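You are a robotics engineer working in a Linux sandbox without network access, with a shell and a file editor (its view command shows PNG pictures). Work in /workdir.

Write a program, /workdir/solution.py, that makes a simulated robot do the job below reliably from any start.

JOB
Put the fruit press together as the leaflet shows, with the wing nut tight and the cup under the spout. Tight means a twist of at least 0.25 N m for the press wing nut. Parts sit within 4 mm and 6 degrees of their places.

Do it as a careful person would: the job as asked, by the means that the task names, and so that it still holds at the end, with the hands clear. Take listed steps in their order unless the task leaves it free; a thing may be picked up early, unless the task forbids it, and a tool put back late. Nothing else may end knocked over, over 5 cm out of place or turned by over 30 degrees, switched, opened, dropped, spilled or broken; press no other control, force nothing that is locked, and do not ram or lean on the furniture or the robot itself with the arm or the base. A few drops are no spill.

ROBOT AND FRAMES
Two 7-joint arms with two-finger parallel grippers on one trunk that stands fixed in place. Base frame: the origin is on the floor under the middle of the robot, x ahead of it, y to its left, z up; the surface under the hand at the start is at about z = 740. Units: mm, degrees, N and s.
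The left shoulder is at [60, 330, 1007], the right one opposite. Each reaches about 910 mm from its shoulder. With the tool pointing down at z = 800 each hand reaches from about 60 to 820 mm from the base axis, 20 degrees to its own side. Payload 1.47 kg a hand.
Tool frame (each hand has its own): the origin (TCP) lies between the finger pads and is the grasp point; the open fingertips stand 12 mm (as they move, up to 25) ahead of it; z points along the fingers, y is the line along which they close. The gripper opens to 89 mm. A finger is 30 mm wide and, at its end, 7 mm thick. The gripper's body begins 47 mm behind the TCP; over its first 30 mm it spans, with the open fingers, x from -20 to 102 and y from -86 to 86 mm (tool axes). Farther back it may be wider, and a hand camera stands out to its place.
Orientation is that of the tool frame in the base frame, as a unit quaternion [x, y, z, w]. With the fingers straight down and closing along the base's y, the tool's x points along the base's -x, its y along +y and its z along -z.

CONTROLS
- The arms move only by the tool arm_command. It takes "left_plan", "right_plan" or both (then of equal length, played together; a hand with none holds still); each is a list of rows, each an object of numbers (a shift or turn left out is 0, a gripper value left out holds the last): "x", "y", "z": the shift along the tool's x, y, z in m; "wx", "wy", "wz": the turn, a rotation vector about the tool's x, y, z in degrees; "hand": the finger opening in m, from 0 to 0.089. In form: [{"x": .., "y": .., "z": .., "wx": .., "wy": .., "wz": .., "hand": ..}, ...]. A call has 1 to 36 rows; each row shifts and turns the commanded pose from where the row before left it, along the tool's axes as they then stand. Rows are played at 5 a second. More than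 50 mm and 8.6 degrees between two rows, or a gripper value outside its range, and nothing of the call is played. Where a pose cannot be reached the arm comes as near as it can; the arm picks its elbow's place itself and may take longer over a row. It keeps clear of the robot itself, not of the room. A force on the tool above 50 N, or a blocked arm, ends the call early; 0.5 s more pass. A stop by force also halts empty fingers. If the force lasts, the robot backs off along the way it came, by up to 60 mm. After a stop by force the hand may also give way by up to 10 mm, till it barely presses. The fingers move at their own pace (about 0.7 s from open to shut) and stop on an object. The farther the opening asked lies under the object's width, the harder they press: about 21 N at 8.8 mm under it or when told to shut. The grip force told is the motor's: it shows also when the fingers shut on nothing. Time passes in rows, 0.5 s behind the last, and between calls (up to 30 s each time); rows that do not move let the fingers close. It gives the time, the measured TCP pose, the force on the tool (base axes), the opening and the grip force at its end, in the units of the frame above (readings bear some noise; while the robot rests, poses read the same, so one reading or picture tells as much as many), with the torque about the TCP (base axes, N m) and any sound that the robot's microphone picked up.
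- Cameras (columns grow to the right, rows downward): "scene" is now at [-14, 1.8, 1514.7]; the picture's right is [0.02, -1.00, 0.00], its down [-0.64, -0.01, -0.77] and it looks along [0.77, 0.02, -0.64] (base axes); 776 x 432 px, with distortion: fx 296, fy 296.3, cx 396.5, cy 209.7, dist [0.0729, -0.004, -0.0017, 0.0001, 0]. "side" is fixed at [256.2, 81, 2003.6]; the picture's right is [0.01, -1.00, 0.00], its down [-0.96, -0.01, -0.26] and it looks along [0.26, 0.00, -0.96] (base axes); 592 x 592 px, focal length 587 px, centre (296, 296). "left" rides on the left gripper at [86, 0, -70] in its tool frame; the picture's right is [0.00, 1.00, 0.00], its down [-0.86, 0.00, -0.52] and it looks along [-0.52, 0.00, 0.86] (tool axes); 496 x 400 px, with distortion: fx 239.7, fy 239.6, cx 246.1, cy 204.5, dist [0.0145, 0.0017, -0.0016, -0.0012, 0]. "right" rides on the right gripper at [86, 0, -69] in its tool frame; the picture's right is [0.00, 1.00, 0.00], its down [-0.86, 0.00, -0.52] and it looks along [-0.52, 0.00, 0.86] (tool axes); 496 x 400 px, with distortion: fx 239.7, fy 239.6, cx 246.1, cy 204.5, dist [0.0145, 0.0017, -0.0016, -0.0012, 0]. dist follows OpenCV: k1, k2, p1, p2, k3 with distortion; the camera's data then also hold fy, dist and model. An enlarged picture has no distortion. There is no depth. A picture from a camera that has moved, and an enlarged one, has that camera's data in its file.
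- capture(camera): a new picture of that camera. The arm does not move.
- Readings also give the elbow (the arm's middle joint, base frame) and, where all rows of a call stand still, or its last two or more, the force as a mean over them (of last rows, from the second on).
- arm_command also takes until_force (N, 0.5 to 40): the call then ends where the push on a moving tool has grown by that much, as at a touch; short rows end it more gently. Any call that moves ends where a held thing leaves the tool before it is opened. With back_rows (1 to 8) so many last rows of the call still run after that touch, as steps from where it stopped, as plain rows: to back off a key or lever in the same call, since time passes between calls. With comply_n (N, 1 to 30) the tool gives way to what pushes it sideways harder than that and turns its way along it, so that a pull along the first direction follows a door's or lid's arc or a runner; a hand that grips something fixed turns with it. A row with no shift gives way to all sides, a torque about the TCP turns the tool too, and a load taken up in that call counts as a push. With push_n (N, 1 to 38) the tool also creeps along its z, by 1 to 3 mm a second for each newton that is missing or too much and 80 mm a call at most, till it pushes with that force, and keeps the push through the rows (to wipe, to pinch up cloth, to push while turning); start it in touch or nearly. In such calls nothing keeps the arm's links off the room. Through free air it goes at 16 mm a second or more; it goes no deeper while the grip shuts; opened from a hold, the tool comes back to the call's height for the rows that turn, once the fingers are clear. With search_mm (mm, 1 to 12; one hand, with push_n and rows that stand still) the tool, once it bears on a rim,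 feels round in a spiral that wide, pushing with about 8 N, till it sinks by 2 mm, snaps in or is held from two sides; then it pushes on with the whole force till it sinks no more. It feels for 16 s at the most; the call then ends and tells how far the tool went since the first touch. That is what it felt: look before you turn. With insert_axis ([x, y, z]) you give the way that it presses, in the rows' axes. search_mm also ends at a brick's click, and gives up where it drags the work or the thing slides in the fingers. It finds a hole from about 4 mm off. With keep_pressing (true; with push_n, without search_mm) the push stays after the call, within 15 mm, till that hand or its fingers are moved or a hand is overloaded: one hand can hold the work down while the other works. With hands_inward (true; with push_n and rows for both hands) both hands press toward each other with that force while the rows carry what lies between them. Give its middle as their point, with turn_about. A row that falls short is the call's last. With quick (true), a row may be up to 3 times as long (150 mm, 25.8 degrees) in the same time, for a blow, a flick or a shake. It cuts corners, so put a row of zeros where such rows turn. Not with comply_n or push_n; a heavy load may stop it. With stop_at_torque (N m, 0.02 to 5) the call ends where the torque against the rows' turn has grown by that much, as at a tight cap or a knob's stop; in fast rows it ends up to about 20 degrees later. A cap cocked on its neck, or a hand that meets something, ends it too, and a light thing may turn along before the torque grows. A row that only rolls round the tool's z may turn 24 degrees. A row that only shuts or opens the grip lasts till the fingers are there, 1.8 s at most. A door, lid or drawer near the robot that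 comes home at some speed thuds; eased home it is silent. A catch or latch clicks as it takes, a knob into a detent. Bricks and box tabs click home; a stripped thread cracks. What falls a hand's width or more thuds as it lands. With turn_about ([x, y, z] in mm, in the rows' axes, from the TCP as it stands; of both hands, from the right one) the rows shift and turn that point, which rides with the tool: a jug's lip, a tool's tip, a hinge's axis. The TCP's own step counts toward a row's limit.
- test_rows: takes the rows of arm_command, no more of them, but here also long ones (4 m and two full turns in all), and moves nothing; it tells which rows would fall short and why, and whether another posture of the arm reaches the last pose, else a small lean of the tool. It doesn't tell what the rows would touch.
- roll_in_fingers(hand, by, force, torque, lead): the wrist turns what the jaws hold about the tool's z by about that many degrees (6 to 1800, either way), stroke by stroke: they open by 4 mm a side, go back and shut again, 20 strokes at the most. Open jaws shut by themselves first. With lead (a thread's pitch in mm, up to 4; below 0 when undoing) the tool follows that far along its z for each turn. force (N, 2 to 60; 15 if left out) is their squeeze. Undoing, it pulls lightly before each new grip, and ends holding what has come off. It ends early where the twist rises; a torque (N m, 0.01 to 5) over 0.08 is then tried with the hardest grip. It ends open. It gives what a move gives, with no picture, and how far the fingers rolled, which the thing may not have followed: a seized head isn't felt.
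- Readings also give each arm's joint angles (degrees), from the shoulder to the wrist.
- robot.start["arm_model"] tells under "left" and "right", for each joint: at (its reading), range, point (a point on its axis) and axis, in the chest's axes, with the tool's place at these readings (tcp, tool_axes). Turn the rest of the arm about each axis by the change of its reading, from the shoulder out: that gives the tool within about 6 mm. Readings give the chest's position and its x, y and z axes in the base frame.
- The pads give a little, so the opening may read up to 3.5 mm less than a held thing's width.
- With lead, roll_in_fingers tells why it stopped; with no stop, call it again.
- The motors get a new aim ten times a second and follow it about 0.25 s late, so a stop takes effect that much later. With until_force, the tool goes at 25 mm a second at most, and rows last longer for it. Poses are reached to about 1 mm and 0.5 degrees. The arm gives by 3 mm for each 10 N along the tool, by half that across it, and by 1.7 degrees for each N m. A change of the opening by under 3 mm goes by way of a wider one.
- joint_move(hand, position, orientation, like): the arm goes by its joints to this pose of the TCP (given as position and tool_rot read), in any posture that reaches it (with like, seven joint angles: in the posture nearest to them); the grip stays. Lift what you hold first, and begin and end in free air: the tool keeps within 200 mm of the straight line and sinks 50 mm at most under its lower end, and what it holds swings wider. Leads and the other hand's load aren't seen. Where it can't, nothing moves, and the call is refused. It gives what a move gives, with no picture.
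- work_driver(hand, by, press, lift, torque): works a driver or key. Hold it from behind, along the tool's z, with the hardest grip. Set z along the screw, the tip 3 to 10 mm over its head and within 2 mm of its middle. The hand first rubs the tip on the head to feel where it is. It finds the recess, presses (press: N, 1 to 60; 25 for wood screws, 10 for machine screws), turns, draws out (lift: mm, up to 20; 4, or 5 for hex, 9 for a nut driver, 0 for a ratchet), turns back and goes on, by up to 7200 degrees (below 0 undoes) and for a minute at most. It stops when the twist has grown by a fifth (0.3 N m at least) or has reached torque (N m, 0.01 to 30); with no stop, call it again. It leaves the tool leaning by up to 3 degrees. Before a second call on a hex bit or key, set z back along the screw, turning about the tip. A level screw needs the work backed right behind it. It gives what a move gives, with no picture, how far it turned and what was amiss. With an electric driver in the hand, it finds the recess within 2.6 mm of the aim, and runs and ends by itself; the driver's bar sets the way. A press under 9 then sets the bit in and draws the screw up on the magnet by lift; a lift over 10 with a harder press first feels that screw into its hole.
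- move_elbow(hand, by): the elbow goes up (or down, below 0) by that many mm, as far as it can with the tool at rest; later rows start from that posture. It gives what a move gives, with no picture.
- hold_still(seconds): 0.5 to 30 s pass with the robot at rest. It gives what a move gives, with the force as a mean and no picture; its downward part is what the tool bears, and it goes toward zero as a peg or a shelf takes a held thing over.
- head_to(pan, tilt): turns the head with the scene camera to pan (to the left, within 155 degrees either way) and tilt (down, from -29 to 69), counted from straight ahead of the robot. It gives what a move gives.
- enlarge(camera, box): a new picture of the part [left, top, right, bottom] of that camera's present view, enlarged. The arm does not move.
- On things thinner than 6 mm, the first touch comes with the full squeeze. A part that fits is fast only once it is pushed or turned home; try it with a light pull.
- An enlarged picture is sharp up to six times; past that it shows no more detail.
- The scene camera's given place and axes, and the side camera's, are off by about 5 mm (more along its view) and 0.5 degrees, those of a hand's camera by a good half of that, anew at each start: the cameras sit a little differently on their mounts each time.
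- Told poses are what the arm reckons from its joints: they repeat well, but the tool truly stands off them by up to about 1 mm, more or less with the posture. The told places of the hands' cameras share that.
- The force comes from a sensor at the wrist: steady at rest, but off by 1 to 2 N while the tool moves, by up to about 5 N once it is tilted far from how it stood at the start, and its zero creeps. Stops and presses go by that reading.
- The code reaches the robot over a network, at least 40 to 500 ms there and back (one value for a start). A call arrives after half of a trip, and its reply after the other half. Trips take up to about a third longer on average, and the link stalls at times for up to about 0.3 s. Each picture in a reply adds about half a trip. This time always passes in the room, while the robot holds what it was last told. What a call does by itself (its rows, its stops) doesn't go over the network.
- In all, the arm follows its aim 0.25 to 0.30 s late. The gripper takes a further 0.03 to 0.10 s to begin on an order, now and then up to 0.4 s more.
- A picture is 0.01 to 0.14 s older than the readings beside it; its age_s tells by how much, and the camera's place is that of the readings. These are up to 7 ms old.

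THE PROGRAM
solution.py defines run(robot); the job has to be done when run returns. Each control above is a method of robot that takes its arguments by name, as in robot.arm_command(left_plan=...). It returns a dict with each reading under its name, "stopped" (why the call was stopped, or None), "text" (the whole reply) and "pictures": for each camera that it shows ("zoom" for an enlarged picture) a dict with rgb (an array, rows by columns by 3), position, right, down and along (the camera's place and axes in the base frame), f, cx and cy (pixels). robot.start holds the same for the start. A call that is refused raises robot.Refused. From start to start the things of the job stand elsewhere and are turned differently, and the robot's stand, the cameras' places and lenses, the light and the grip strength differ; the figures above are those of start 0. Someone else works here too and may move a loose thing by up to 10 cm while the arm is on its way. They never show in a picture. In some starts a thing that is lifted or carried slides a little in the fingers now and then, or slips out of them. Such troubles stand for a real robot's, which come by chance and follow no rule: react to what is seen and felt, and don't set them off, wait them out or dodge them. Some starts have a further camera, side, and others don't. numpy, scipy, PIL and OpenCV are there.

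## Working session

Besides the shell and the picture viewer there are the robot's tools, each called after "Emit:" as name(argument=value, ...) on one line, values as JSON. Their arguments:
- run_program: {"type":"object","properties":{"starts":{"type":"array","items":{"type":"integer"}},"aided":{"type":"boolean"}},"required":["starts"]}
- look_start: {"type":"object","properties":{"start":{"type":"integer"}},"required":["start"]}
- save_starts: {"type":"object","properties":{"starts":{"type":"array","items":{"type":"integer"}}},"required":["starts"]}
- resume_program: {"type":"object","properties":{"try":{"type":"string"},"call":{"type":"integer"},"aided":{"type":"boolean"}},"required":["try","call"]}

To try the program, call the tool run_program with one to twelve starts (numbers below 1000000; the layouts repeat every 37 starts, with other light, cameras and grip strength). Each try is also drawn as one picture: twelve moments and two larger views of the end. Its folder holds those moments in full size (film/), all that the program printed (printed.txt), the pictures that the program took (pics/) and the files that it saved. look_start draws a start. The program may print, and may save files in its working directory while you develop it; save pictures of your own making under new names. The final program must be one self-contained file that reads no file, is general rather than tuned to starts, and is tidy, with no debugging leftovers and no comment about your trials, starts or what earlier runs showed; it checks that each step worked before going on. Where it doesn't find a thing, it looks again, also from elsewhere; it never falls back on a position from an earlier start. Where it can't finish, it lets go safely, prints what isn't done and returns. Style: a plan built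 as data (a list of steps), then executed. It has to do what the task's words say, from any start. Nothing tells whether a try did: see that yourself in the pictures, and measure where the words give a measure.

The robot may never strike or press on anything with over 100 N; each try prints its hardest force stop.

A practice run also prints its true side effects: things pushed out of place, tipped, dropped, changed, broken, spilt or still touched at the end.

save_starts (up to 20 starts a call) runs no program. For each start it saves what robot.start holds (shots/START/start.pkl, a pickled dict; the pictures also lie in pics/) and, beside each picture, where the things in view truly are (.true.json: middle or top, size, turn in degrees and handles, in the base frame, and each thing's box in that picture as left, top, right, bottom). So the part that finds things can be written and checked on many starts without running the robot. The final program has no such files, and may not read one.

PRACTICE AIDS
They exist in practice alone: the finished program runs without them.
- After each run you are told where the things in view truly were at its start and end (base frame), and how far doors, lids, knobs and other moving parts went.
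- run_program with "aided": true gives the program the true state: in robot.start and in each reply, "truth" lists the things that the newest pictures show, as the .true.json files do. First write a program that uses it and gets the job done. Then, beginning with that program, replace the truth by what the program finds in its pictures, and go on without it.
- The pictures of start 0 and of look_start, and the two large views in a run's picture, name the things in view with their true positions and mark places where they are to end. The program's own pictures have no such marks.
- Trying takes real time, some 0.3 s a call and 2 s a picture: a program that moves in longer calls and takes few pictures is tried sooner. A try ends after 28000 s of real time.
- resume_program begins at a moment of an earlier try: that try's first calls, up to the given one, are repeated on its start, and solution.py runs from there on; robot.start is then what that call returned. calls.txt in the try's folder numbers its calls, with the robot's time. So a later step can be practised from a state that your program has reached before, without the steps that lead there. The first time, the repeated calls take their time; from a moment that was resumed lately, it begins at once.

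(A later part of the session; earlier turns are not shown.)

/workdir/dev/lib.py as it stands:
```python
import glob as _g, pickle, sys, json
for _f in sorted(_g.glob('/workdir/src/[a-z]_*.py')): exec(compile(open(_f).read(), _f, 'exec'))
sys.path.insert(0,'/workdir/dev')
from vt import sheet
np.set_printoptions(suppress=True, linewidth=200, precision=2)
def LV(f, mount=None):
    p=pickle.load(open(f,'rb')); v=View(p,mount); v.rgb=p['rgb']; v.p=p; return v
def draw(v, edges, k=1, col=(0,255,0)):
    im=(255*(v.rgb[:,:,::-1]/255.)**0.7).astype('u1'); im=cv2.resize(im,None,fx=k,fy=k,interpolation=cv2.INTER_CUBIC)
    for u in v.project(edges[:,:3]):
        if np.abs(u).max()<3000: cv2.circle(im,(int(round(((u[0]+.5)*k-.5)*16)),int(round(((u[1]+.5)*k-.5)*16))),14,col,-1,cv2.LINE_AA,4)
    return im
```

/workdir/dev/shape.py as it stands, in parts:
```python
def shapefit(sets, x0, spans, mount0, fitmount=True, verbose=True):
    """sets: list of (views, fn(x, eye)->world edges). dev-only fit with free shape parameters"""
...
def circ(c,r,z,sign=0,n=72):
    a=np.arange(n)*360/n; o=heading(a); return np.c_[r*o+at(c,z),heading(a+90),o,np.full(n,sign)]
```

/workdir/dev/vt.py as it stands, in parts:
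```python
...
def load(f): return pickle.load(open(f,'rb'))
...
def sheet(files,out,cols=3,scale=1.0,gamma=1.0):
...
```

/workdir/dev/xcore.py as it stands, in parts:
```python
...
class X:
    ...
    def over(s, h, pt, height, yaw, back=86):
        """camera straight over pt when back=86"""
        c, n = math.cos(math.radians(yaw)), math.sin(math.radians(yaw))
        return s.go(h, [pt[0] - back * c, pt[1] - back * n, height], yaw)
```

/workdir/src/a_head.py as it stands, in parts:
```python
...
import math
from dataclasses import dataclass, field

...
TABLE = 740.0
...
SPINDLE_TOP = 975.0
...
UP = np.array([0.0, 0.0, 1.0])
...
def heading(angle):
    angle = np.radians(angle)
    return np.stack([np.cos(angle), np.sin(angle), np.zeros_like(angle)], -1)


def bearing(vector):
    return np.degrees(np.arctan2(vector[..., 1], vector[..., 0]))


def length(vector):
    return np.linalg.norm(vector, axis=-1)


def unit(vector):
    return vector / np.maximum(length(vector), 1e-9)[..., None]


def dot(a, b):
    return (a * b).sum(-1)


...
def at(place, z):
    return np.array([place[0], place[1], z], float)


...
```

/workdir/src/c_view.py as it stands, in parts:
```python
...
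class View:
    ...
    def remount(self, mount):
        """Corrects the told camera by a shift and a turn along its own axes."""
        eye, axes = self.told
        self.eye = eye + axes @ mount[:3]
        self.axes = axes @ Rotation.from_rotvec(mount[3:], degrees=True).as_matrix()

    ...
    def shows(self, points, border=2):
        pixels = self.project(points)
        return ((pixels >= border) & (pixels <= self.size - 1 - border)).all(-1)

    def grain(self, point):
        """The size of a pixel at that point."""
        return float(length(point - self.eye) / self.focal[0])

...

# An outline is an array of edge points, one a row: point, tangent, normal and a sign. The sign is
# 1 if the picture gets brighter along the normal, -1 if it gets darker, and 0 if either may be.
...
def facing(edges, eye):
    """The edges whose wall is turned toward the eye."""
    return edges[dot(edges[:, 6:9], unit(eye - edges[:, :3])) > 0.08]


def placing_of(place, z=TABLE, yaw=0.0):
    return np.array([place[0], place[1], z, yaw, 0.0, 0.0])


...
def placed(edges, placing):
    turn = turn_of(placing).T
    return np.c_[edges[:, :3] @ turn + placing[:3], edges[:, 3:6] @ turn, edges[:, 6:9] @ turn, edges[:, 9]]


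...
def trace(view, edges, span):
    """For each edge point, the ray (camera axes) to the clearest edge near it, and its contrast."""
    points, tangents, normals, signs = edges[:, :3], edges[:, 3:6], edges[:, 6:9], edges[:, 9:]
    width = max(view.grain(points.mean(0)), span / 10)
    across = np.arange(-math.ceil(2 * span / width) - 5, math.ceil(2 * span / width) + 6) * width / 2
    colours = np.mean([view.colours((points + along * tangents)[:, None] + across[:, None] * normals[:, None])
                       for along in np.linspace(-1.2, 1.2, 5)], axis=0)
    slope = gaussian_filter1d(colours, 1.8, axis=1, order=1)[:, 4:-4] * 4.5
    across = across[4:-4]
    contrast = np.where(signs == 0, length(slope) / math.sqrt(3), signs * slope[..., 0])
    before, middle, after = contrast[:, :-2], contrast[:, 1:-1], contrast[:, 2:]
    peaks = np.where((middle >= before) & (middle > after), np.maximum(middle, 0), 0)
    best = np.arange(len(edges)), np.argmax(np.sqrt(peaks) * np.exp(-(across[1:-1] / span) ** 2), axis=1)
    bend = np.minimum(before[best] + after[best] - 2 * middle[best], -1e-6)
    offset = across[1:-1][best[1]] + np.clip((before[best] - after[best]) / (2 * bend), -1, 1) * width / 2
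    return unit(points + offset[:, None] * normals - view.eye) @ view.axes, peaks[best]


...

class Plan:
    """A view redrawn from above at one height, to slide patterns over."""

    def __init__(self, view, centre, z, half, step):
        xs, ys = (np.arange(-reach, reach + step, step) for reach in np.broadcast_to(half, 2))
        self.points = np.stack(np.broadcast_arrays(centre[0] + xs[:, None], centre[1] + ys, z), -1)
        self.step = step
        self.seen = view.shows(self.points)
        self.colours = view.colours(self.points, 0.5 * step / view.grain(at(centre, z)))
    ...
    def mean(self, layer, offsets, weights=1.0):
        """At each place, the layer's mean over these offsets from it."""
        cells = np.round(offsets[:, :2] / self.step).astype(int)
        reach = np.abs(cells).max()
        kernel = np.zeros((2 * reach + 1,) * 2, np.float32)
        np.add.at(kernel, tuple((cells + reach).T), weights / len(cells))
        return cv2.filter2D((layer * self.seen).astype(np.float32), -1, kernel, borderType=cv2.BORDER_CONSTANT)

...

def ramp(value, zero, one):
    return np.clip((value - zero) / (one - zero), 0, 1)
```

View /workdir/tmp/s.png

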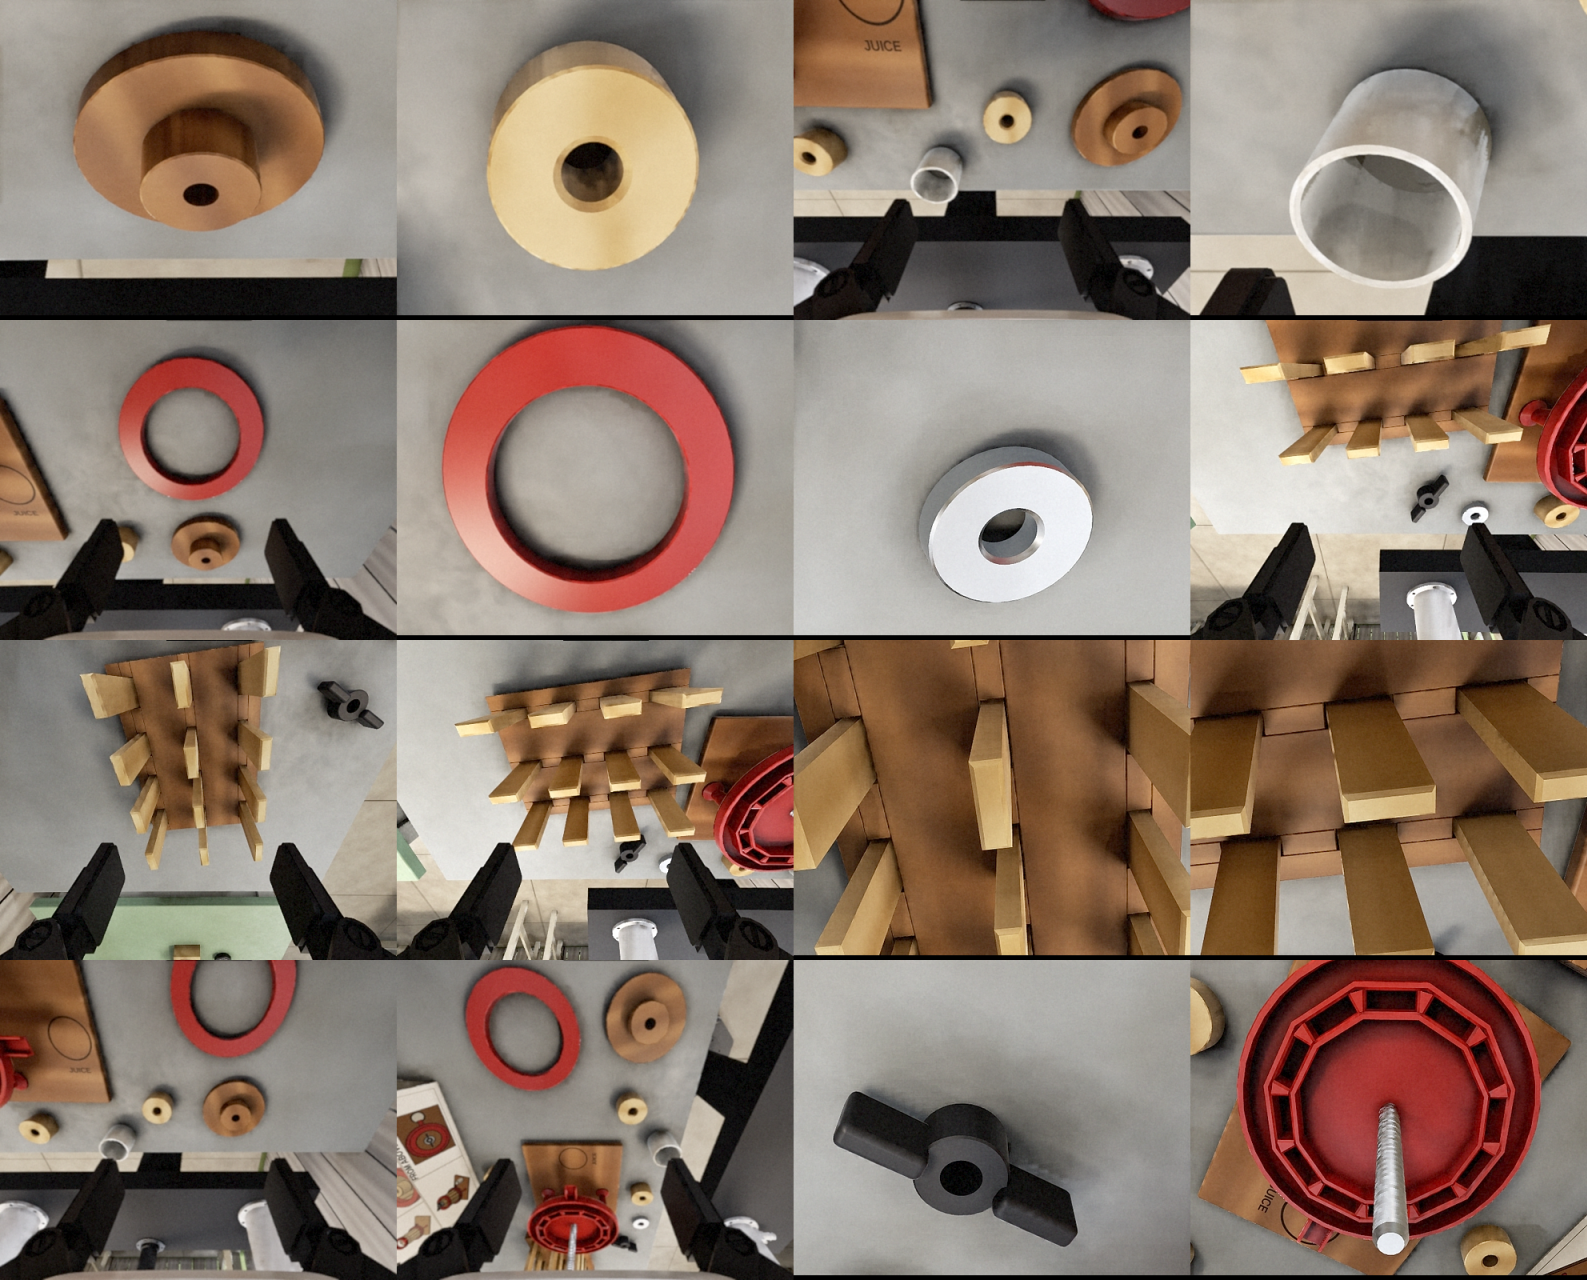

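```bash
cd /workdir && cat > tmp/t.py <<'E'
exec(open('/workdir/dev/lib.py').read()); exec(open('/workdir/dev/shape.py').read())
A='runs/004_start19/'; B='runs/006_start19/'
for f in [A+k for k in 'h0 h1 h2 c0 c1 c2 n0 n1 n2 r0 r1 b0 b1 b2 b3 b4 b5 b6 b7'.split()]+[B+k for k in 'w0 w1 w2 r0 r1 r2 rz0 rz1 rz2 b0 b1 b2 t0 n0 n1'.split()]:
    v=LV(f+'.pkl'); print(f[-14:], v.eye.round(), v.axes[:,2].round(2), v.focal[0].round(), end=' | ')
E
python3 tmp/t.py; grep -n "c0\|w0\|h0\|r0\|n2" runs/004_start19/solution.py runs/006_start19/solution.py | head -20; tail -25 runs/006_start19/solution.py
```

```text
004_start19/h0 [ 647. -203.  969.] [-0.52  0.   -0.85] 240.0 | 004_start19/h1 [ 647. -203.  969.] [-0.52  0.   -0.85] 486.0 | 004_start19/h2 [ 647. -203.  969.] [-0.52  0.   -0.85] 876.0 | 004_start19/c0 [466. -59. 968.] [-0.52 -0.   -0.86] 240.0 | 004_start19/c1 [466. -59. 968.] [-0.52 -0.   -0.86] 936.0 | 004_start19/c2 [466. -59. 968.] [-0.52 -0.   -0.86] 1054.0 | 004_start19/n0 [459. 390. 970.] [-0.52 -0.   -0.86] 240.0 | 004_start19/n1 [459. 390. 970.] [-0.52 -0.   -0.86] 731.0 | 004_start19/n2 [459. 390. 970.] [-0.52 -0.   -0.86] 1088.0 | 004_start19/r0 [ 567.  445. 1021.] [-0.52 -0.   -0.86] 240.0 | 004_start19/r1 [ 566.  445. 1021.] [-0.52 -0.   -0.86] 270.0 | 004_start19/b0 [ 561.  179. 1101.] [-0.52  0.   -0.85] 240.0 | 004_start19/b1 [ 561.  180. 1101.] [-0.52  0.   -0.85] 504.0 | 004_start19/b2 [ 514.  113. 1100.] [ 0.    0.52 -0.86] 240.0 | 004_start19/b3 [ 514.  113. 1100.] [-0.    0.52 -0.86] 521.0 | 004_start19/b4 [ 561.  180. 1101.] [-0.52  0.   -0.85] 850.0 | 004_start19/b5 [334. 180. 971.] [ 0.51 -0.   -0.86] 240.0 | 004_start19/b6 [334. 179. 971.] [ 0.51  0.   -0.86] 418.0 | 004_start19/b7 [334. 179. 971.] [ 0.51  0.   -0.86] 553.0 | 006_start19/w0 [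 556. -150. 1069.] [-0.52  0.   -0.86] 240.0 | 006_start19/w1 [ 470. -235. 1070.] [ 0.    0.51 -0.86] 240.0 | 006_start19/w2 [ 470.  -63. 1069.] [ 0.01 -0.52 -0.86] 240.0 | 006_start19/r0 [ 572.  356. 1030.] [-0.    0.52 -0.85] 240.0 | 006_start19/r1 [ 657.  445. 1028.] [-0.52 -0.   -0.85] 240.0 | 006_start19/r2 [ 570.  530. 1030.] [ 0.   -0.52 -0.86] 240.0 | 06_start19/rz0 [ 571.  356. 1030.] [-0.    0.52 -0.85] 693.0 | 06_start19/rz1 [ 657.  445. 1029.] [-0.52 -0.   -0.85] 728.0 | 06_start19/rz2 [ 570.  530. 1030.] [ 0.   -0.52 -0.86] 808.0 | 006_start19/b0 [ 472.  257. 1100.] [ 0.26 -0.45 -0.86] 514.0 | 006_start19/b1 [ 602.  183. 1100.] [-0.52  0.   -0.86] 511.0 | 006_start19/b2 [ 473.  108. 1100.] [ 0.26  0.45 -0.85] 511.0 | 006_start19/t0 [ 472.  257. 1100.] [ 0.26 -0.45 -0.86] 1475.0 | 006_start19/n0 [386. 506. 951.] [ 0.   -0.52 -0.86] 808.0 | 006_start19/n1 [487. 332. 950.] [-0.45  0.26 -0.85] 809.0 | runs/004_start19/solution.py:30:    def az(s, h, p): d = p[:2] - SH[h]; return math.degrees(math.atan2(d[1], d[0]))
runs/004_start19/solution.py:32:        R = s.pose(h)[1]; return math.degrees(math.atan2(-R[0, 1], R[1, 1])) + 180
runs/004_start19/solution.py:89:    x.snap("left", "n0"); x.zoom("left", "n1", [394, 390, 750], 60);  x.zoom("left", "n2", [350, 290, 745], 45)
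runs/004_start19/solution.py:91:    x.snap("left", "r0"); x.zoom("left", "r1", [570, 445, 800], 140)
runs/004_start19/solution.py:94:    x.snap("right", "h0"); x.zoom("right", "h1", [581, -203, 750], 90); x.zoom("right", "h2", [391, -219, 760], 70)
runs/004_start19/solution.py:96:    x.snap("right", "c0"); x.zoom("right", "c1", [337, 5, 770], 50); x.zoom("right", "c2", [400, -81, 760], 40)
runs/006_start19/solution.py:30:    def az(s, h, p): d = p[:2] - SH[h]; return math.degrees(math.atan2(d[1], d[0]))
runs/006_start19/solution.py:32:        R = s.pose(h)[1]; return math.degrees(math.atan2(-R[0, 1], R[1, 1])) + 180
    x.zoom("left", "g0", [420, 0, 1100], 170)
    x.go("right", [420, 0, 1000], -90)
    x.zoom("left", "g1", [420, 0, 1100], 170)
    x.grip("right", 52); x.zoom("left", "g2", [420, 0, 1050], 100)
    x.grip("right", 10); x.zoom("left", "g3", [420, 0, 1050], 100)
    x.go("right", [420, 0, 1000], 0)
    x.zoom("left", "g4", [420, 0, 1050], 100)
    x.go("left", [420, 400, 1080], 90, hand=88)
    # small steps
    for d in [(0.3, 0), (0.3, 0), (0.3, 0), (0.3, 0), (-0.5, 0), (-0.5, 0), (-0.5, 0), (0, .5), (0, .5), (0, .5), (0, -1), (0, 0), (0, 0), (5, 0), (0, 0), (-5, 0), (0, 0)]:
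        x.call("arm_command", right_plan=[{"x": d[0] / 1000, "y": d[1] / 1000}]); x.show("right", str(d))
    for d in [0.2, 0.2, 0.2, -0.4, -0.4, 0.2]:
        x.call("arm_command", right_plan=[{"wy": d}]); x.show("right", "wy" + str(d))
    x.grip("right", 88)
    for i, yaw in enumerate([0, -90, 90]):
        x.go("right", [470, -150, 1000], yaw); x.snap("right", "w%d" % i)
    x.go("right", [380, -300, 1050], 90)
    for i, yaw in enumerate([120, 0, -120]):
        x.over("left", [516, 183], 1030, yaw, 0); x.zoom("left", "b%d" % i, [516, 183, 835], 105); x.zoom("left", "t%d" % i, [516, 183, 975], 20)
    x.go("left", [360, 140, 1030], -170); x.go("left", [360, 140, 800], -170); x.snap("left", "side0"); x.zoom("left", "side1", [516, 60, 790], 70)
    x.go("left", [360, 140, 1030], -170)
    for i, yaw in enumerate([-90, 0, 90]):
        x.over("left", [570, 445], 960, yaw, 0); x.snap("left", "r%d" % i); x.zoom("left", "rz%d" % i, [576, 415, 861], 50)
    for i, yaw in enumerate([90, -30]):
        x.over("left", [385, 390], 880, yaw, -30); x.zoom("left", "n%d" % i, [392, 392, 755], 55)
```

```bash
cd /workdir && cat > tmp/t.py <<'E'
exec(open('/workdir/dev/lib.py').read()); exec(open('/workdir/dev/shape.py').read())
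A='runs/004_start19/'; B='runs/006_start19/'
V=lambda *fs:[LV((A if f[0]=='A' else B)+f[1:]+'.pkl') for f in fs]
def face(e,eye): return dot(e[:,6:9],unit(eye-e[:,:3]))>0.15
def bottom(fn):
    fn.mask=face; return fn
names='hx hy hR hr hz  px py pR pz phR phz pr  sx sy sR sz sr cx cy cR cr cz  jx jy jr jz'.split()
x0=np.array([581,-203,83,56,757, 391,-219,57,755,25.5,780,7.5, 400,-81,26,770,7.5, 331,5,27,24,792, 514,36,31,754],float)
H=V('Ah0','Ah1','Bw0','Bw1'); P=V('Ah2','Ac0','Bw0','Bw1'); S=V('Ac2','Ac0','Bw0','Bw1'); C=V('Ac1','Bw0'); J=V('Bw0','Bw1','Bw2')
sets=[(H,lambda x,e:np.vstack([circ(x[0:2],x[2],x[4]),circ(x[0:2],x[3],x[4])])),
 (P,lambda x,e:np.vstack([circ(x[5:7],x[7],x[8]),circ(x[5:7],x[9],x[10]),circ(x[5:7],x[11],x[10],1)])),
 (P,bottom(lambda x,e:circ(x[5:7],x[7],740))),
 (S,lambda x,e:np.vstack([circ(x[12:14],x[14],x[15]),circ(x[12:14],x[16],x[15],1)])),
 (S,bottom(lambda x,e:circ(x[12:14],x[14],740))),
 (C,lambda x,e:np.vstack([circ(x[17:19],x[19],x[21],-1),circ(x[17:19],x[20],x[21],1)])),
 (C,bottom(lambda x,e:circ(x[17:19],x[19],740))),
 (J,lambda x,e:np.vstack([circ(x[22:24],x[24]+1.2,x[25],1),circ(x[22:24],x[24]-1.2,x[25],-1)])),
]
x,m=shapefit(sets,x0,(8,5,3,2,1.5,1),np.zeros(6))
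print(dict(zip(names,x.round(1).tolist())))
ims=[]
for k in ([0,1],[1,0],[3,0],[5,0],[7,0],[7,1]):
    views,fn=sets[k[0]]; v=views[k[1]]; v.remount(m); e=fn(x,v.eye)
    if k[0] in (1,3,5): e=np.vstack([e,facing(sets[k[0]+1][1](x,v.eye),v.eye)])
    ims.append(draw(v,e[::2]))
sheet(ims,'tmp/s.png',3)
E
python3 tmp/t.py
```

```text
x [ 574.4  -200.04   84.53   54.42  752.54  392.06 -217.43   56.84  753.85   26.    778.37    6.5   400.57  -78.89   25.96  767.82    6.8   328.03    5.58   27.59   24.18  788.22  516.13   34.93
   28.82  762.82] mount [ 1.72 -2.47 -2.24 -0.41 -0.08  0.29] med [0.87 0.41 0.76 0.59 0.18 0.34 0.47 0.23 0.16 0.2  0.24  nan 0.39 0.17 0.39 0.3  0.21 0.18 0.22 0.47 0.06 0.88 0.06 0.41 0.58 0.64  nan]
{'hx': 574.4, 'hy': -200.0, 'hR': 84.5, 'hr': 54.4, 'hz': 752.5, 'px': 392.1, 'py': -217.4, 'pR': 56.8, 'pz': 753.8, 'phR': 26.0, 'phz': 778.4, 'pr': 6.5, 'sx': 400.6, 'sy': -78.9, 'sR': 26.0, 'sz': 767.8, 'sr': 6.8, 'cx': 328.0, 'cy': 5.6, 'cR': 27.6, 'cr': 24.2, 'cz': 788.2, 'jx': 516.1, 'jy': 34.9, 'jr': 28.8, 'jz': 762.8}
numpy/_core/fromnumeric.py:3860: RuntimeWarning: Mean of empty slice.
  return _methods._mean(a, axis=axis, dtype=dtype,
numpy/_core/_methods.py:144: RuntimeWarning: invalid value encountered in scalar divide
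  ret = ret.dtype.type(ret / rcount)
```

View /workdir/tmp/s.png

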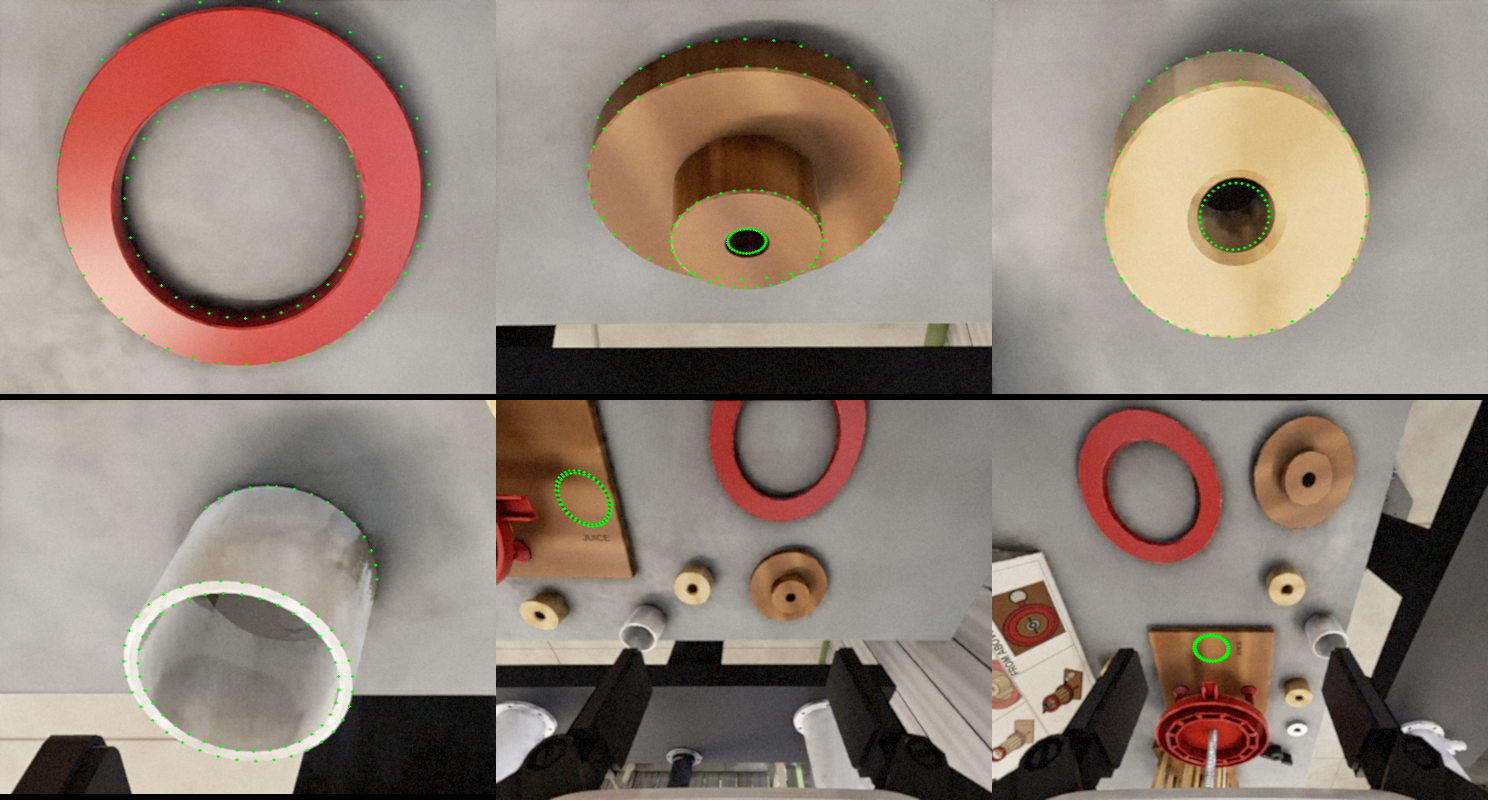

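```bash
cd /workdir && python3 - <<'E'
s=open('src/c_view.py').read()
a=s.index('# An outline is an array'); b=s.index('def placing_of')
s=s[:a]+'''# An outline is an array of edge points, one a row: point, tangent, normal and shade. The shade is
# the change of colour to expect along the normal. A placing is an array [x, y, z, yaw, pitch, roll]
# of a part's foot, upright at zero.

ANY = np.zeros(3)
LIGHTER = np.array([0.4, 0.35, 0.25])
REDDER = np.array([0.8, -0.1, -0.7])
DARKER, GREYER = -LIGHTER, -REDDER


def circle(radius, z, shade=ANY, spacing=3.0):
    angles = np.linspace(0, 360, int(np.clip(2 * np.pi * radius / spacing, 24, 90)), endpoint=False)
    out = heading(angles)
    return np.c_[radius * out + z * UP, heading(angles + 90), out, np.tile(shade, (len(out), 1))]


def band(inner, outer, z):
    return np.vstack([circle(radius, z) for radius in np.linspace(inner, outer, 4)])


def line(start, end, normal, shade=ANY, spacing=4.0):
    start, end = np.array(start, float), np.array(end, float)
    points = np.linspace(start, end, max(2, round(length(end - start) / spacing) + 1))
    return np.c_[points, np.tile([*unit(end - start), *normal, *shade], (len(points), 1))]


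def rectangle(half_x, half_y, z, shade=ANY, corner=2.5, spacing=3.0):
    x, y = half_x - corner, half_y - corner
    return np.vstack([edge for s in (1, -1) for edge in (
        line((-x, s * half_y, z), (x, s * half_y, z), (0, s, 0), shade, spacing),
        line((s * half_x, -y, z), (s * half_x, y, z), (s, 0, 0), shade, min(spacing, y / 2)))])


def facing(edges, eye):
    """The edges whose wall is turned toward the eye."""
    return edges[dot(edges[:, 6:9], unit(eye - edges[:, :3])) > 0.06]


def averted(edges, eye):
    return edges[dot(edges[:, 6:9], unit(eye - edges[:, :3])) <= 0.06]


'''+s[b:]
s=s.replace("edges[:, 6:9] @ turn, edges[:, 9]]","edges[:, 6:9] @ turn, edges[:, 9:]]")
s=s.replace("points, tangents, normals, signs = edges[:, :3], edges[:, 3:6], edges[:, 6:9], edges[:, 9:]","points, tangents, normals, shades = edges[:, :3], edges[:, 3:6], edges[:, 6:9], edges[:, None, 9:]")
s=s.replace("np.where(signs == 0, length(slope) / math.sqrt(3), signs * slope[..., 0])","np.where(shades.any(-1), dot(shades, slope), length(slope) / math.sqrt(3))")
a=s.index('class Plan:')
s=s[:a]+'''def ramp(value, zero, one):
    return np.clip((value - zero) / (one - zero), 0, 1)


class Plan:
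    """A view redrawn from above at one height, as layers that marks can be slid over."""

    def __init__(self, view, centre, z, half, step):
        xs, ys = (np.arange(-reach, reach + step, step) for reach in np.broadcast_to(half, 2))
        self.points = np.stack(np.broadcast_arrays(centre[0] + xs[:, None], centre[1] + ys, z), -1)
        self.step = step
        self.seen = view.shows(self.points)
        colours = view.colours(self.points, 0.5 * step / view.grain(at(centre, z)))
        warmth, redness = colours[..., 0] - colours[..., 2], colours[..., 0] - colours[..., 1]
        hue, light = redness / np.maximum(warmth, 0.1), colours.mean(-1)
        relief = light - cv2.blur(light, (round(110 / step),) * 2)
        red = ramp(redness, 0.4, 0.7) * ramp(hue, 0.65, 0.85)
        wood = ramp(warmth, 0.25, 0.5) * (1 - red)
        dx, dy = np.gradient(cv2.GaussianBlur(colours, (0, 0), 0.7), axis=(0, 1))
        power = dot(dx, dx) + dot(dy, dy) + 0.003
        self.layers = {
            "red": red, "wood": wood, "pale": wood * ramp(hue, 0.5, 0.4), "brown": wood * ramp(hue, 0.4, 0.5),
            "grey": ramp(np.ptp(colours, axis=-1), 0.45, 0.25),
            "dark": ramp(relief, -0.25, -0.65), "bright": ramp(relief, 0.03, 0.22),
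            "square": (dot(dx, dx) - dot(dy, dy)) / power, "skew": 2 * dot(dx, dy) / power,
        }

    def total(self, layer, marks, weights=1.0):
        """At each place, the sum of a layer over these marks, set off from that place."""
        if layer == "edge":
            double = 2 * np.radians(bearing(marks[:, 6:9]))
            return self.total("square", marks, np.cos(double)) + self.total("skew", marks, np.sin(double))
        values = 1 - self.layers[layer[4:]] if layer.startswith("not ") else self.layers[layer]
        cells = np.round(marks[:, :2] / self.step).astype(int)
        reach = np.abs(cells).max(0)
        kernel = np.zeros(2 * reach + 1, np.float32)
        np.add.at(kernel, tuple((cells + reach).T), weights)
        return cv2.filter2D((values * self.seen).astype(np.float32), -1, kernel, borderType=cv2.BORDER_CONSTANT)


def candidates(view, shape, centre, half, count=4, z=TABLE):
    """The placings at which the shape's marks agree best with the view, with their scores."""
    size = max(length(marks[:, :2]).max() for _, marks in shape.marks)
    step = max(2.0, size / 55)
    levels = {level for _, marks in shape.marks for level in marks[:, 2]}
    plans = {level: Plan(view, centre, z + level, np.add(half, size), step) for level in levels}
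    scores = []
    for yaw in shape.yaws:
        score = 1.0
        for layer, marks in shape.marks:
            marks = placed(marks, placing_of((0, 0), 0, yaw))
            total = sum(plans[level].total(layer, marks[marks[:, 2] == level]) for level in set(marks[:, 2]))
            score = score * np.maximum(total / len(marks), 0)
        scores.append(score)
    points, best = next(iter(plans.values())).points[..., :2], np.max(scores, axis=0)
    best *= (np.abs(points - centre[:2]) <= half).all(-1)
    found = []
    for _ in range(count):
        cell = np.unravel_index(best.argmax(), best.shape)
        yaw = shape.yaws[np.argmax([score[cell] for score in scores])]
        found.append((best[cell], placing_of(points[cell], z, yaw)))
        best *= length(points - points[cell]) > size
    return found
'''
open('src/c_view.py','w').write(s)
E
cat > src/c_z_shapes.py <<'E'


# ---------------------------------------------------------------------------- the things

@dataclass
class Shape:
    """How a thing looks: marks (layer, points) to find it by, and an outline to measure it by."""
    marks: list
    outline: Callable
    yaws: Sequence = (0.0,)


def drum(radius, low, high, eye, shade=ANY):
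    """The edges of an upright cylinder; the shade is that of its silhouette."""
    top = circle(radius, high, shade)
    return np.vstack([averted(top, eye), facing(circle(radius, low, shade), eye),
                      facing(circle(radius - 0.4, high, DARKER), eye)])


def plate_outline(eye):
    return np.vstack([drum(57, 0, 15, eye, GREYER), circle(25.7, 40), circle(7.2, 40, LIGHTER, 1.5)])


def spacer_outline(eye):
    return np.vstack([drum(26, 0, 30, eye, GREYER), circle(7.2, 28, LIGHTER, 1.5)])


def hoop_outline(eye):
    inner_top, inner_foot = circle(56, 17, REDDER), circle(56, 0, REDDER)
    return np.vstack([drum(83, 0, 17, eye, GREYER), facing(inner_top, eye), averted(inner_foot, eye)])


def washer_outline(eye):
    return np.vstack([circle(23.5, 9), circle(8, 9, spacing=1.5)])


def cup_outline(eye):
    return np.vstack([circle(27, 50, DARKER), circle(24.2, 50, LIGHTER)])


def nut_outline(eye):
    hub, foot = circle(16.3, 24.3, LIGHTER, 2), circle(16.3, 0, LIGHTER, 2)
    edges = [averted(hub[np.abs(hub[:, 1]) > 9], eye), facing(foot[np.abs(foot[:, 1]) > 9], eye),
             circle(7.4, 24.3, LIGHTER, 1.5)]
    for z, seen in ((30.5, averted), (11.5, facing)):
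        for end in (1, -1):
            edges.append(seen(placed(rectangle(15, 4.3, z, LIGHTER), placing_of((30 * end, 0), 0)), eye))
    edges = np.vstack(edges)
    return edges[(np.abs(edges[:, 0]) > 20) | (length(edges[:, :2]) < 16.4) & (edges[:, 2] != 30.5)]


def slat_outline(eye):
    sides = [line((14.5 * u, 5 * v, 45), (14.5 * u, 5 * v, 110), unit(np.array([u, v, 0.0])))
             for u in (1, -1) for v in (1, -1) if (u * eye[0] > 14.5) != (v * eye[1] > 5)]
    return np.vstack([rectangle(14.3, 4.8, 114, spacing=2), *sides])


SLOTS = np.array([(x, y, 6.0) for y in (-66, 0, 66) for x in (-90, -30, 30, 90)])


def in_slots(edges):
    return np.vstack([placed(edges, np.r_[slot, 0, 0, 0]) for slot in SLOTS])


def rack_outline(eye):
    return np.vstack([averted(rectangle(120, 90, 22, GREYER), eye), facing(rectangle(120, 90, 0, GREYER), eye)])


def ring_outline(eye):
    """The ring of pockets, the tray's rim and the spindle's tip, with the foot on the table."""
    side = np.vstack([line((79.6, -17, 94.2), (79.6, 17, 94.2), (1, 0, 0), DARKER),
                      line((60.35, -12, 94.2), (60.35, 12, 94.2), (1, 0, 0), LIGHTER)])
    return np.vstack([*(placed(side, placing_of((0, 0), 0, 30 * k)) for k in range(12)),
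                      circle(4.9, SPINDLE_TOP - TABLE, DARKER)])


def tray_outline(eye):
    return np.vstack([ring_outline(eye), averted(circle(99.6, 89, GREYER), eye)])


def leaflet_edges(grow, shade=ANY):
    lean = placing_of((150, 0), 130) + [0, 0, 0, 0, -60, 0]
    lean[0] = 75
    heights = np.linspace(20, 240, 5)
    sides = [line((0.577 * z - 4, s * (211 + grow), z), (0.577 * z + 4, s * (211 + grow), z), (0, s, 0), shade)
             for z in heights for s in (1, -1)]
    ends = [line((0.577 * z, -200, z), (0.577 * z, 200, z), (s, 0, 0), shade, 25)
            for z, s in ((2 - grow, -1), (260 + grow, 1))]
    return np.vstack(sides + ends)


WING = line((20, 0, 24), (40, 0, 24), (0, 1, 0))
SHAPES = {
    "tray": Shape([("red", band(15, 50, 88)), ("red", band(60, 92, 88)), ("not red", band(122, 130, 88)),
                   ("edge", circle(99, 88))], tray_outline),
    "plate": Shape([("wood", band(10, 50, 15)), ("not pale", band(10, 50, 15)), ("not wood", band(70, 76, 15)),
                    ("edge", np.vstack([circle(57, 15), circle(26, 40), circle(7.5, 40)]))], plate_outline),
    "spacer": Shape([("pale", band(12, 22, 30)), ("not bright", band(0, 4, 30)),
                     ("edge", circle(26, 30)), ("edge", circle(8, 30))], spacer_outline),
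    "hoop": Shape([("red", band(60, 79, 17)), ("not red", band(5, 36, 17)),
                   ("edge", np.vstack([circle(83, 17), circle(56, 17)]))], hoop_outline),
    "washer": Shape([("grey", band(10, 22, 9)), ("not dark", band(12, 20, 9)),
                     ("edge", circle(23.5, 9)), ("edge", circle(8, 9))], washer_outline),
    "cup": Shape([("grey", band(5, 25, 50)), ("bright", circle(25.5, 50)),
                  ("edge", np.vstack([circle(28, 50), circle(23, 50)]))], cup_outline),
    "nut": Shape([("dark", band(4, 13, 24)), ("grey", band(4, 13, 24)), ("dark", WING),
                  ("dark", placed(WING, placing_of((0, 0), 0, 180))),
                  ("not dark", rectangle(56, 34, 24))], nut_outline, range(0, 180, 12)),
    "rack": Shape([("pale", in_slots(np.vstack([line((-9, 0, z), (9, 0, z), (0, 1, 0)) for z in (70, 105)]))),
                   ("not pale", in_slots(np.vstack([line((x, -4, 105), (x, 4, 105), (1, 0, 0)) for x in (-25, 25)]))),
                   ("wood", rectangle(110, 80, 22)), ("not wood", rectangle(135, 105, 22))],
                  rack_outline, range(0, 180, 4)),
    "leaflet": Shape([("bright", leaflet_edges(-8)), ("grey", leaflet_edges(-8)), ("not bright", leaflet_edges(10))],
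                     lambda eye: leaflet_edges(0, DARKER), range(-21, 22, 3)),
}
E
sed -i 's/^from dataclasses import dataclass, field/from collections.abc import Callable, Sequence\nfrom dataclasses import dataclass, field/' src/a_head.py
cat > tmp/t.py <<'E'
exec(open('/workdir/dev/lib.py').read())
import time
for n in (1,2,4,7):
    tr=json.load(open(_g.glob(f'shots/{n}/pics/*side*.true.json')[0]))['things']
    b=[t for t in tr if 'base' in t['name']][0]; S=at(b['centre'],0)-37.5*heading(b['yaw'])
    sl=np.array([t['centre'] for t in tr if 'slat' in t['name']])
    print('start',n,S.round(), 'rack',sl.mean(0).round(),len(sl),[t['yaw'] for t in tr if 'slat' in t['name']][0],[(t['name'][:6],t['centre'][:2]) for t in tr if t['name'][:5] in('space',) or 'plate' in t['name']])
    vs=[LV(f'runs/007_start{n}/p{k:03d}.pkl') for k in (6,7,8)]
    for name,sh in SHAPES.items():
        t=time.time()
        c=[x for v in (vs[:1] if name in('tray','leaflet') else vs[1:]) for x in candidates(v,sh,S+([200,0,0] if name=='leaflet' else 0),np.array([200,350] if name=='leaflet' else [320,620]))]
        c.sort(key=lambda x:-x[0])
        print('  %-7s %.1fs'%(name,time.time()-t),' '.join('%.2f(%d,%d,%d)'%(s,p[0],p[1],p[3]) for s,p in c[:7 if name=='spacer' else 4]))
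E
python3 tmp/t.py
```

```text
start 1 [460. -90.   0.] rack [489. 190. 803.] 12 -78.0 [('pressi', [275.0, -552.0]), ('spacer', [310.0, -121.0]), ('spacer', [468.0, -339.0])]
  tray    0.2s 0.75(468,-84,0) 0.07(466,-474,0) 0.01(537,-195,0) 0.00(565,5,0)
  plate   0.5s 0.58(276,-548,0) 0.19(448,-224,0) 0.18(448,-224,0) 0.14(746,-242,0)
  spacer  0.2s 0.79(622,-292,0) 0.78(622,-292,0) 0.77(472,-334,0) 0.75(312,-114,0) 0.75(472,-334,0) 0.71(312,-114,0) 0.25(280,-556,0)
  hoop    0.3s 0.93(501,-519,0) 0.12(509,-91,0) 0.11(509,-89,0) 0.09(437,-217,0)
  washer  0.2s 0.83(630,-10,0) 0.77(630,-10,0) 0.11(332,-338,0) 0.11(320,-316,0)
  cup     0.2s 0.78(306,-314,0) 0.76(306,-314,0) 0.32(480,-476,0) 0.29(450,-490,0)Traceback (most recent call last):
  File "/workdir/tmp/t.py", line 11, in <module>
    c=[x for v in (vs[:1] if name in('tray','leaflet') else vs[1:]) for x in candidates(v,sh,S+([200,0,0] if name=='leaflet' else 0),np.array([200,350] if name=='leaflet' else [320,620]))]
                                                                             ~~~~~~~~~~^^^^^^^^^^^^^^^^^^^^^^^^^^^^^^^^^^^^^^^^^^^^^^^^^^^^^^^^^^^^^^^^^^^^^^^^^^^^^^^^^^^^^^^^^^^^^^^^^^^^
  File "/workdir/src/c_view.py", line 238, in candidates
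    total = sum(plans[level].total(layer, marks[marks[:, 2] == level]) for level in set(marks[:, 2]))
  File "/workdir/src/c_view.py", line 238, in <genexpr>
    total = sum(plans[level].total(layer, marks[marks[:, 2] == level]) for level in set(marks[:, 2]))
                ~~~~~^^^^^^^
KeyError: np.float64(23.999999999999996)
```

```bash
cd /workdir && python3 - <<'E'
s=open('src/c_view.py').read()
s=s.replace("for level in marks[:, 2]}","for level in marks[:, 2].round()}")
s=s.replace("""            marks = placed(marks, placing_of((0, 0), 0, yaw))
            total = sum(plans[level].total(layer, marks[marks[:, 2] == level]) for level in set(marks[:, 2]))
""","""            turned, heights = placed(marks, placing_of((0, 0), 0, yaw)), marks[:, 2].round()
            total = sum(plans[level].total(layer, turned[heights == level]) for level in set(heights))
""")
open('src/c_view.py','w').write(s)
s=open('src/c_z_shapes.py').read()
s=s.replace("""    lean = placing_of((150, 0), 130) + [0, 0, 0, 0, -60, 0]
    lean[0] = 75
""","")
open('src/c_z_shapes.py','w').write(s)
E
python3 tmp/t.py
```

```text
start 1 [460. -90.   0.] rack [489. 190. 803.] 12 -78.0 [('pressi', [275.0, -552.0]), ('spacer', [310.0, -121.0]), ('spacer', [468.0, -339.0])]
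  tray    0.2s 0.75(468,-84,0) 0.07(466,-474,0) 0.01(537,-195,0) 0.00(565,5,0)
  plate   0.5s 0.58(276,-548,0) 0.19(448,-224,0) 0.18(448,-224,0) 0.14(746,-242,0)
  spacer  0.2s 0.79(622,-292,0) 0.78(622,-292,0) 0.77(472,-334,0) 0.75(312,-114,0) 0.75(472,-334,0) 0.71(312,-114,0) 0.25(280,-556,0)
  hoop    0.3s 0.93(501,-519,0) 0.12(509,-91,0) 0.11(509,-89,0) 0.09(437,-217,0)
  washer  0.2s 0.83(630,-10,0) 0.77(630,-10,0) 0.11(332,-338,0) 0.11(320,-316,0)
  cup     0.2s 0.78(306,-314,0) 0.76(306,-314,0) 0.32(480,-476,0) 0.29(450,-490,0)
  nut     1.5s 1.00(299,93,48) 0.83(149,-356,96) 0.78(145,315,72) 0.75(297,83,36)
  rack    3.3s 0.58(488,195,104) 0.08(352,90,112) 0.07(488,-266,132) 0.07(525,26,100)
  leaflet 0.8s 0.81(689,-96,0) 0.38(670,176,9) 0.36(713,-378,9) 0.29(464,-287,-6)
start 2 [399. 286.   0.] rack [435. 535. 803.] 12 -90.0 [('pressi', [347.0, -143.0]), ('spacer', [310.0, 23.0]), ('spacer', [582.0, 167.0])]
  tray    0.1s 0.69(386,281,0) 0.05(490,-151,0) 0.01(343,158,0) 0.00(400,411,0)
  plate   0.5s 0.49(339,-143,0) 0.14(691,130,0) 0.12(375,136,0) 0.12(375,136,0)
  spacer  0.2s 0.90(301,22,0) 0.89(301,22,0) 0.89(567,164,0) 0.88(569,164,0) 0.82(571,-13,0) 0.34(345,-145,0) 0.08(375,424,0)
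  hoop    0.3s 0.94(564,-198,0) 0.12(454,321,0) 0.12(452,321,0) 0.08(356,175,0)
  washer  0.2s 0.69(217,281,0) 0.66(217,283,0) 0.24(459,-11,0) 0.10(481,-21,0)
  cup     0.2s 0.86(443,-17,0) 0.32(535,-169,0) 0.28(541,-197,0) 0.27(509,-183,0)
  nut     1.4s 1.00(246,556,0) 1.00(246,556,0) 0.84(98,258,12) 0.80(212,866,168)
  rack    3.5s 0.52(421,526,88) 0.11(377,369,92) 0.10(365,366,88) 0.09(325,535,136)
  leaflet 0.8s 0.91(642,252,3) 0.41(614,629,6) 0.40(647,-34,3) 0.24(413,108,3)
start 4 [ 393. -329.    0.] rack [508.  26. 803.] 12 -89.0 [('pressi', [281.0, -694.0]), ('spacer', [406.0, -513.0]), ('spacer', [421.0, -607.0])]
  tray    0.1s 0.73(397,-346,0) 0.07(539,-547,0) 0.02(347,-223,0) 0.00(661,-268,0)
  plate   0.5s 0.49(275,-711,0) 0.14(687,-317,0) 0.11(273,-541,0) 0.11(273,-539,0)
  spacer  0.2s 0.87(277,-547,0) 0.87(277,-547,0) 0.85(403,-529,0) 0.85(417,-623,0) 0.85(403,-527,0) 0.18(281,-719,0) 0.10(459,26,0)
  hoop    0.3s 0.90(626,-586,0) 0.11(434,-370,0) 0.11(456,-384,0) 0.09(384,-218,0)
  washer  0.2s 0.78(235,-210,0) 0.24(233,-296,0) 0.23(239,-298,0) 0.13(237,-210,0)
  cup     0.2s 0.88(225,-287,0) 0.86(225,-287,0) 0.34(569,-551,0) 0.32(603,-557,0)
  nut     1.5s 1.00(327,96,108) 0.89(103,-273,168) 0.22(431,-947,120) 0.19(159,-19,108)
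  rack    3.2s 0.60(501,12,92) 0.11(665,58,8) 0.09(393,-157,84) 0.09(621,-111,88)
  leaflet 0.8s 0.80(661,-182,-9) 0.41(613,-464,-9) 0.32(431,-665,21) 0.26(398,-62,15)
start 7 [ 666. -120.    0.] rack [627. 135. 803.] 12 -93.0 [('pressi', [539.0, -566.0]), ('spacer', [522.0, -444.0]), ('spacer', [548.0, -286.0])]
  tray    0.1s 0.65(669,-111,0) 0.06(666,-527,0) 0.01(744,-217,0) 0.01(536,-97,0)
  plate   0.5s 0.70(545,-556,0) 0.15(877,-246,0) 0.11(737,-330,0) 0.10(517,-426,0)
  spacer  0.2s 0.68(747,-334,0) 0.67(749,-336,0) 0.65(527,-434,0) 0.60(553,-278,0) 0.57(553,-278,0) 0.12(717,-322,0) 0.12(717,-324,0)
  hoop    0.3s 0.86(746,-613,0) 0.11(736,-121,0) 0.11(772,-123,0) 0.07(880,-187,0)
  washer  0.2s 0.91(482,236,0) 0.18(478,-337,0) 0.10(570,-287,0) 0.09(568,-285,0)
  cup     0.2s 0.73(459,-332,0) 0.32(705,-560,0) 0.30(683,-584,0) 0.28(457,216,0)
  nut     1.4s 1.00(671,321,156) 0.83(857,-660,120) 0.79(685,491,0) 0.76(913,489,12)
  rack    3.2s 0.49(629,138,88) 0.11(570,-40,84) 0.08(798,153,92) 0.07(518,-157,64)
  leaflet 0.7s 0.67(823,-101,0) 0.39(670,-436,-21) 0.36(794,161,12) 0.12(1057,165,18)
```

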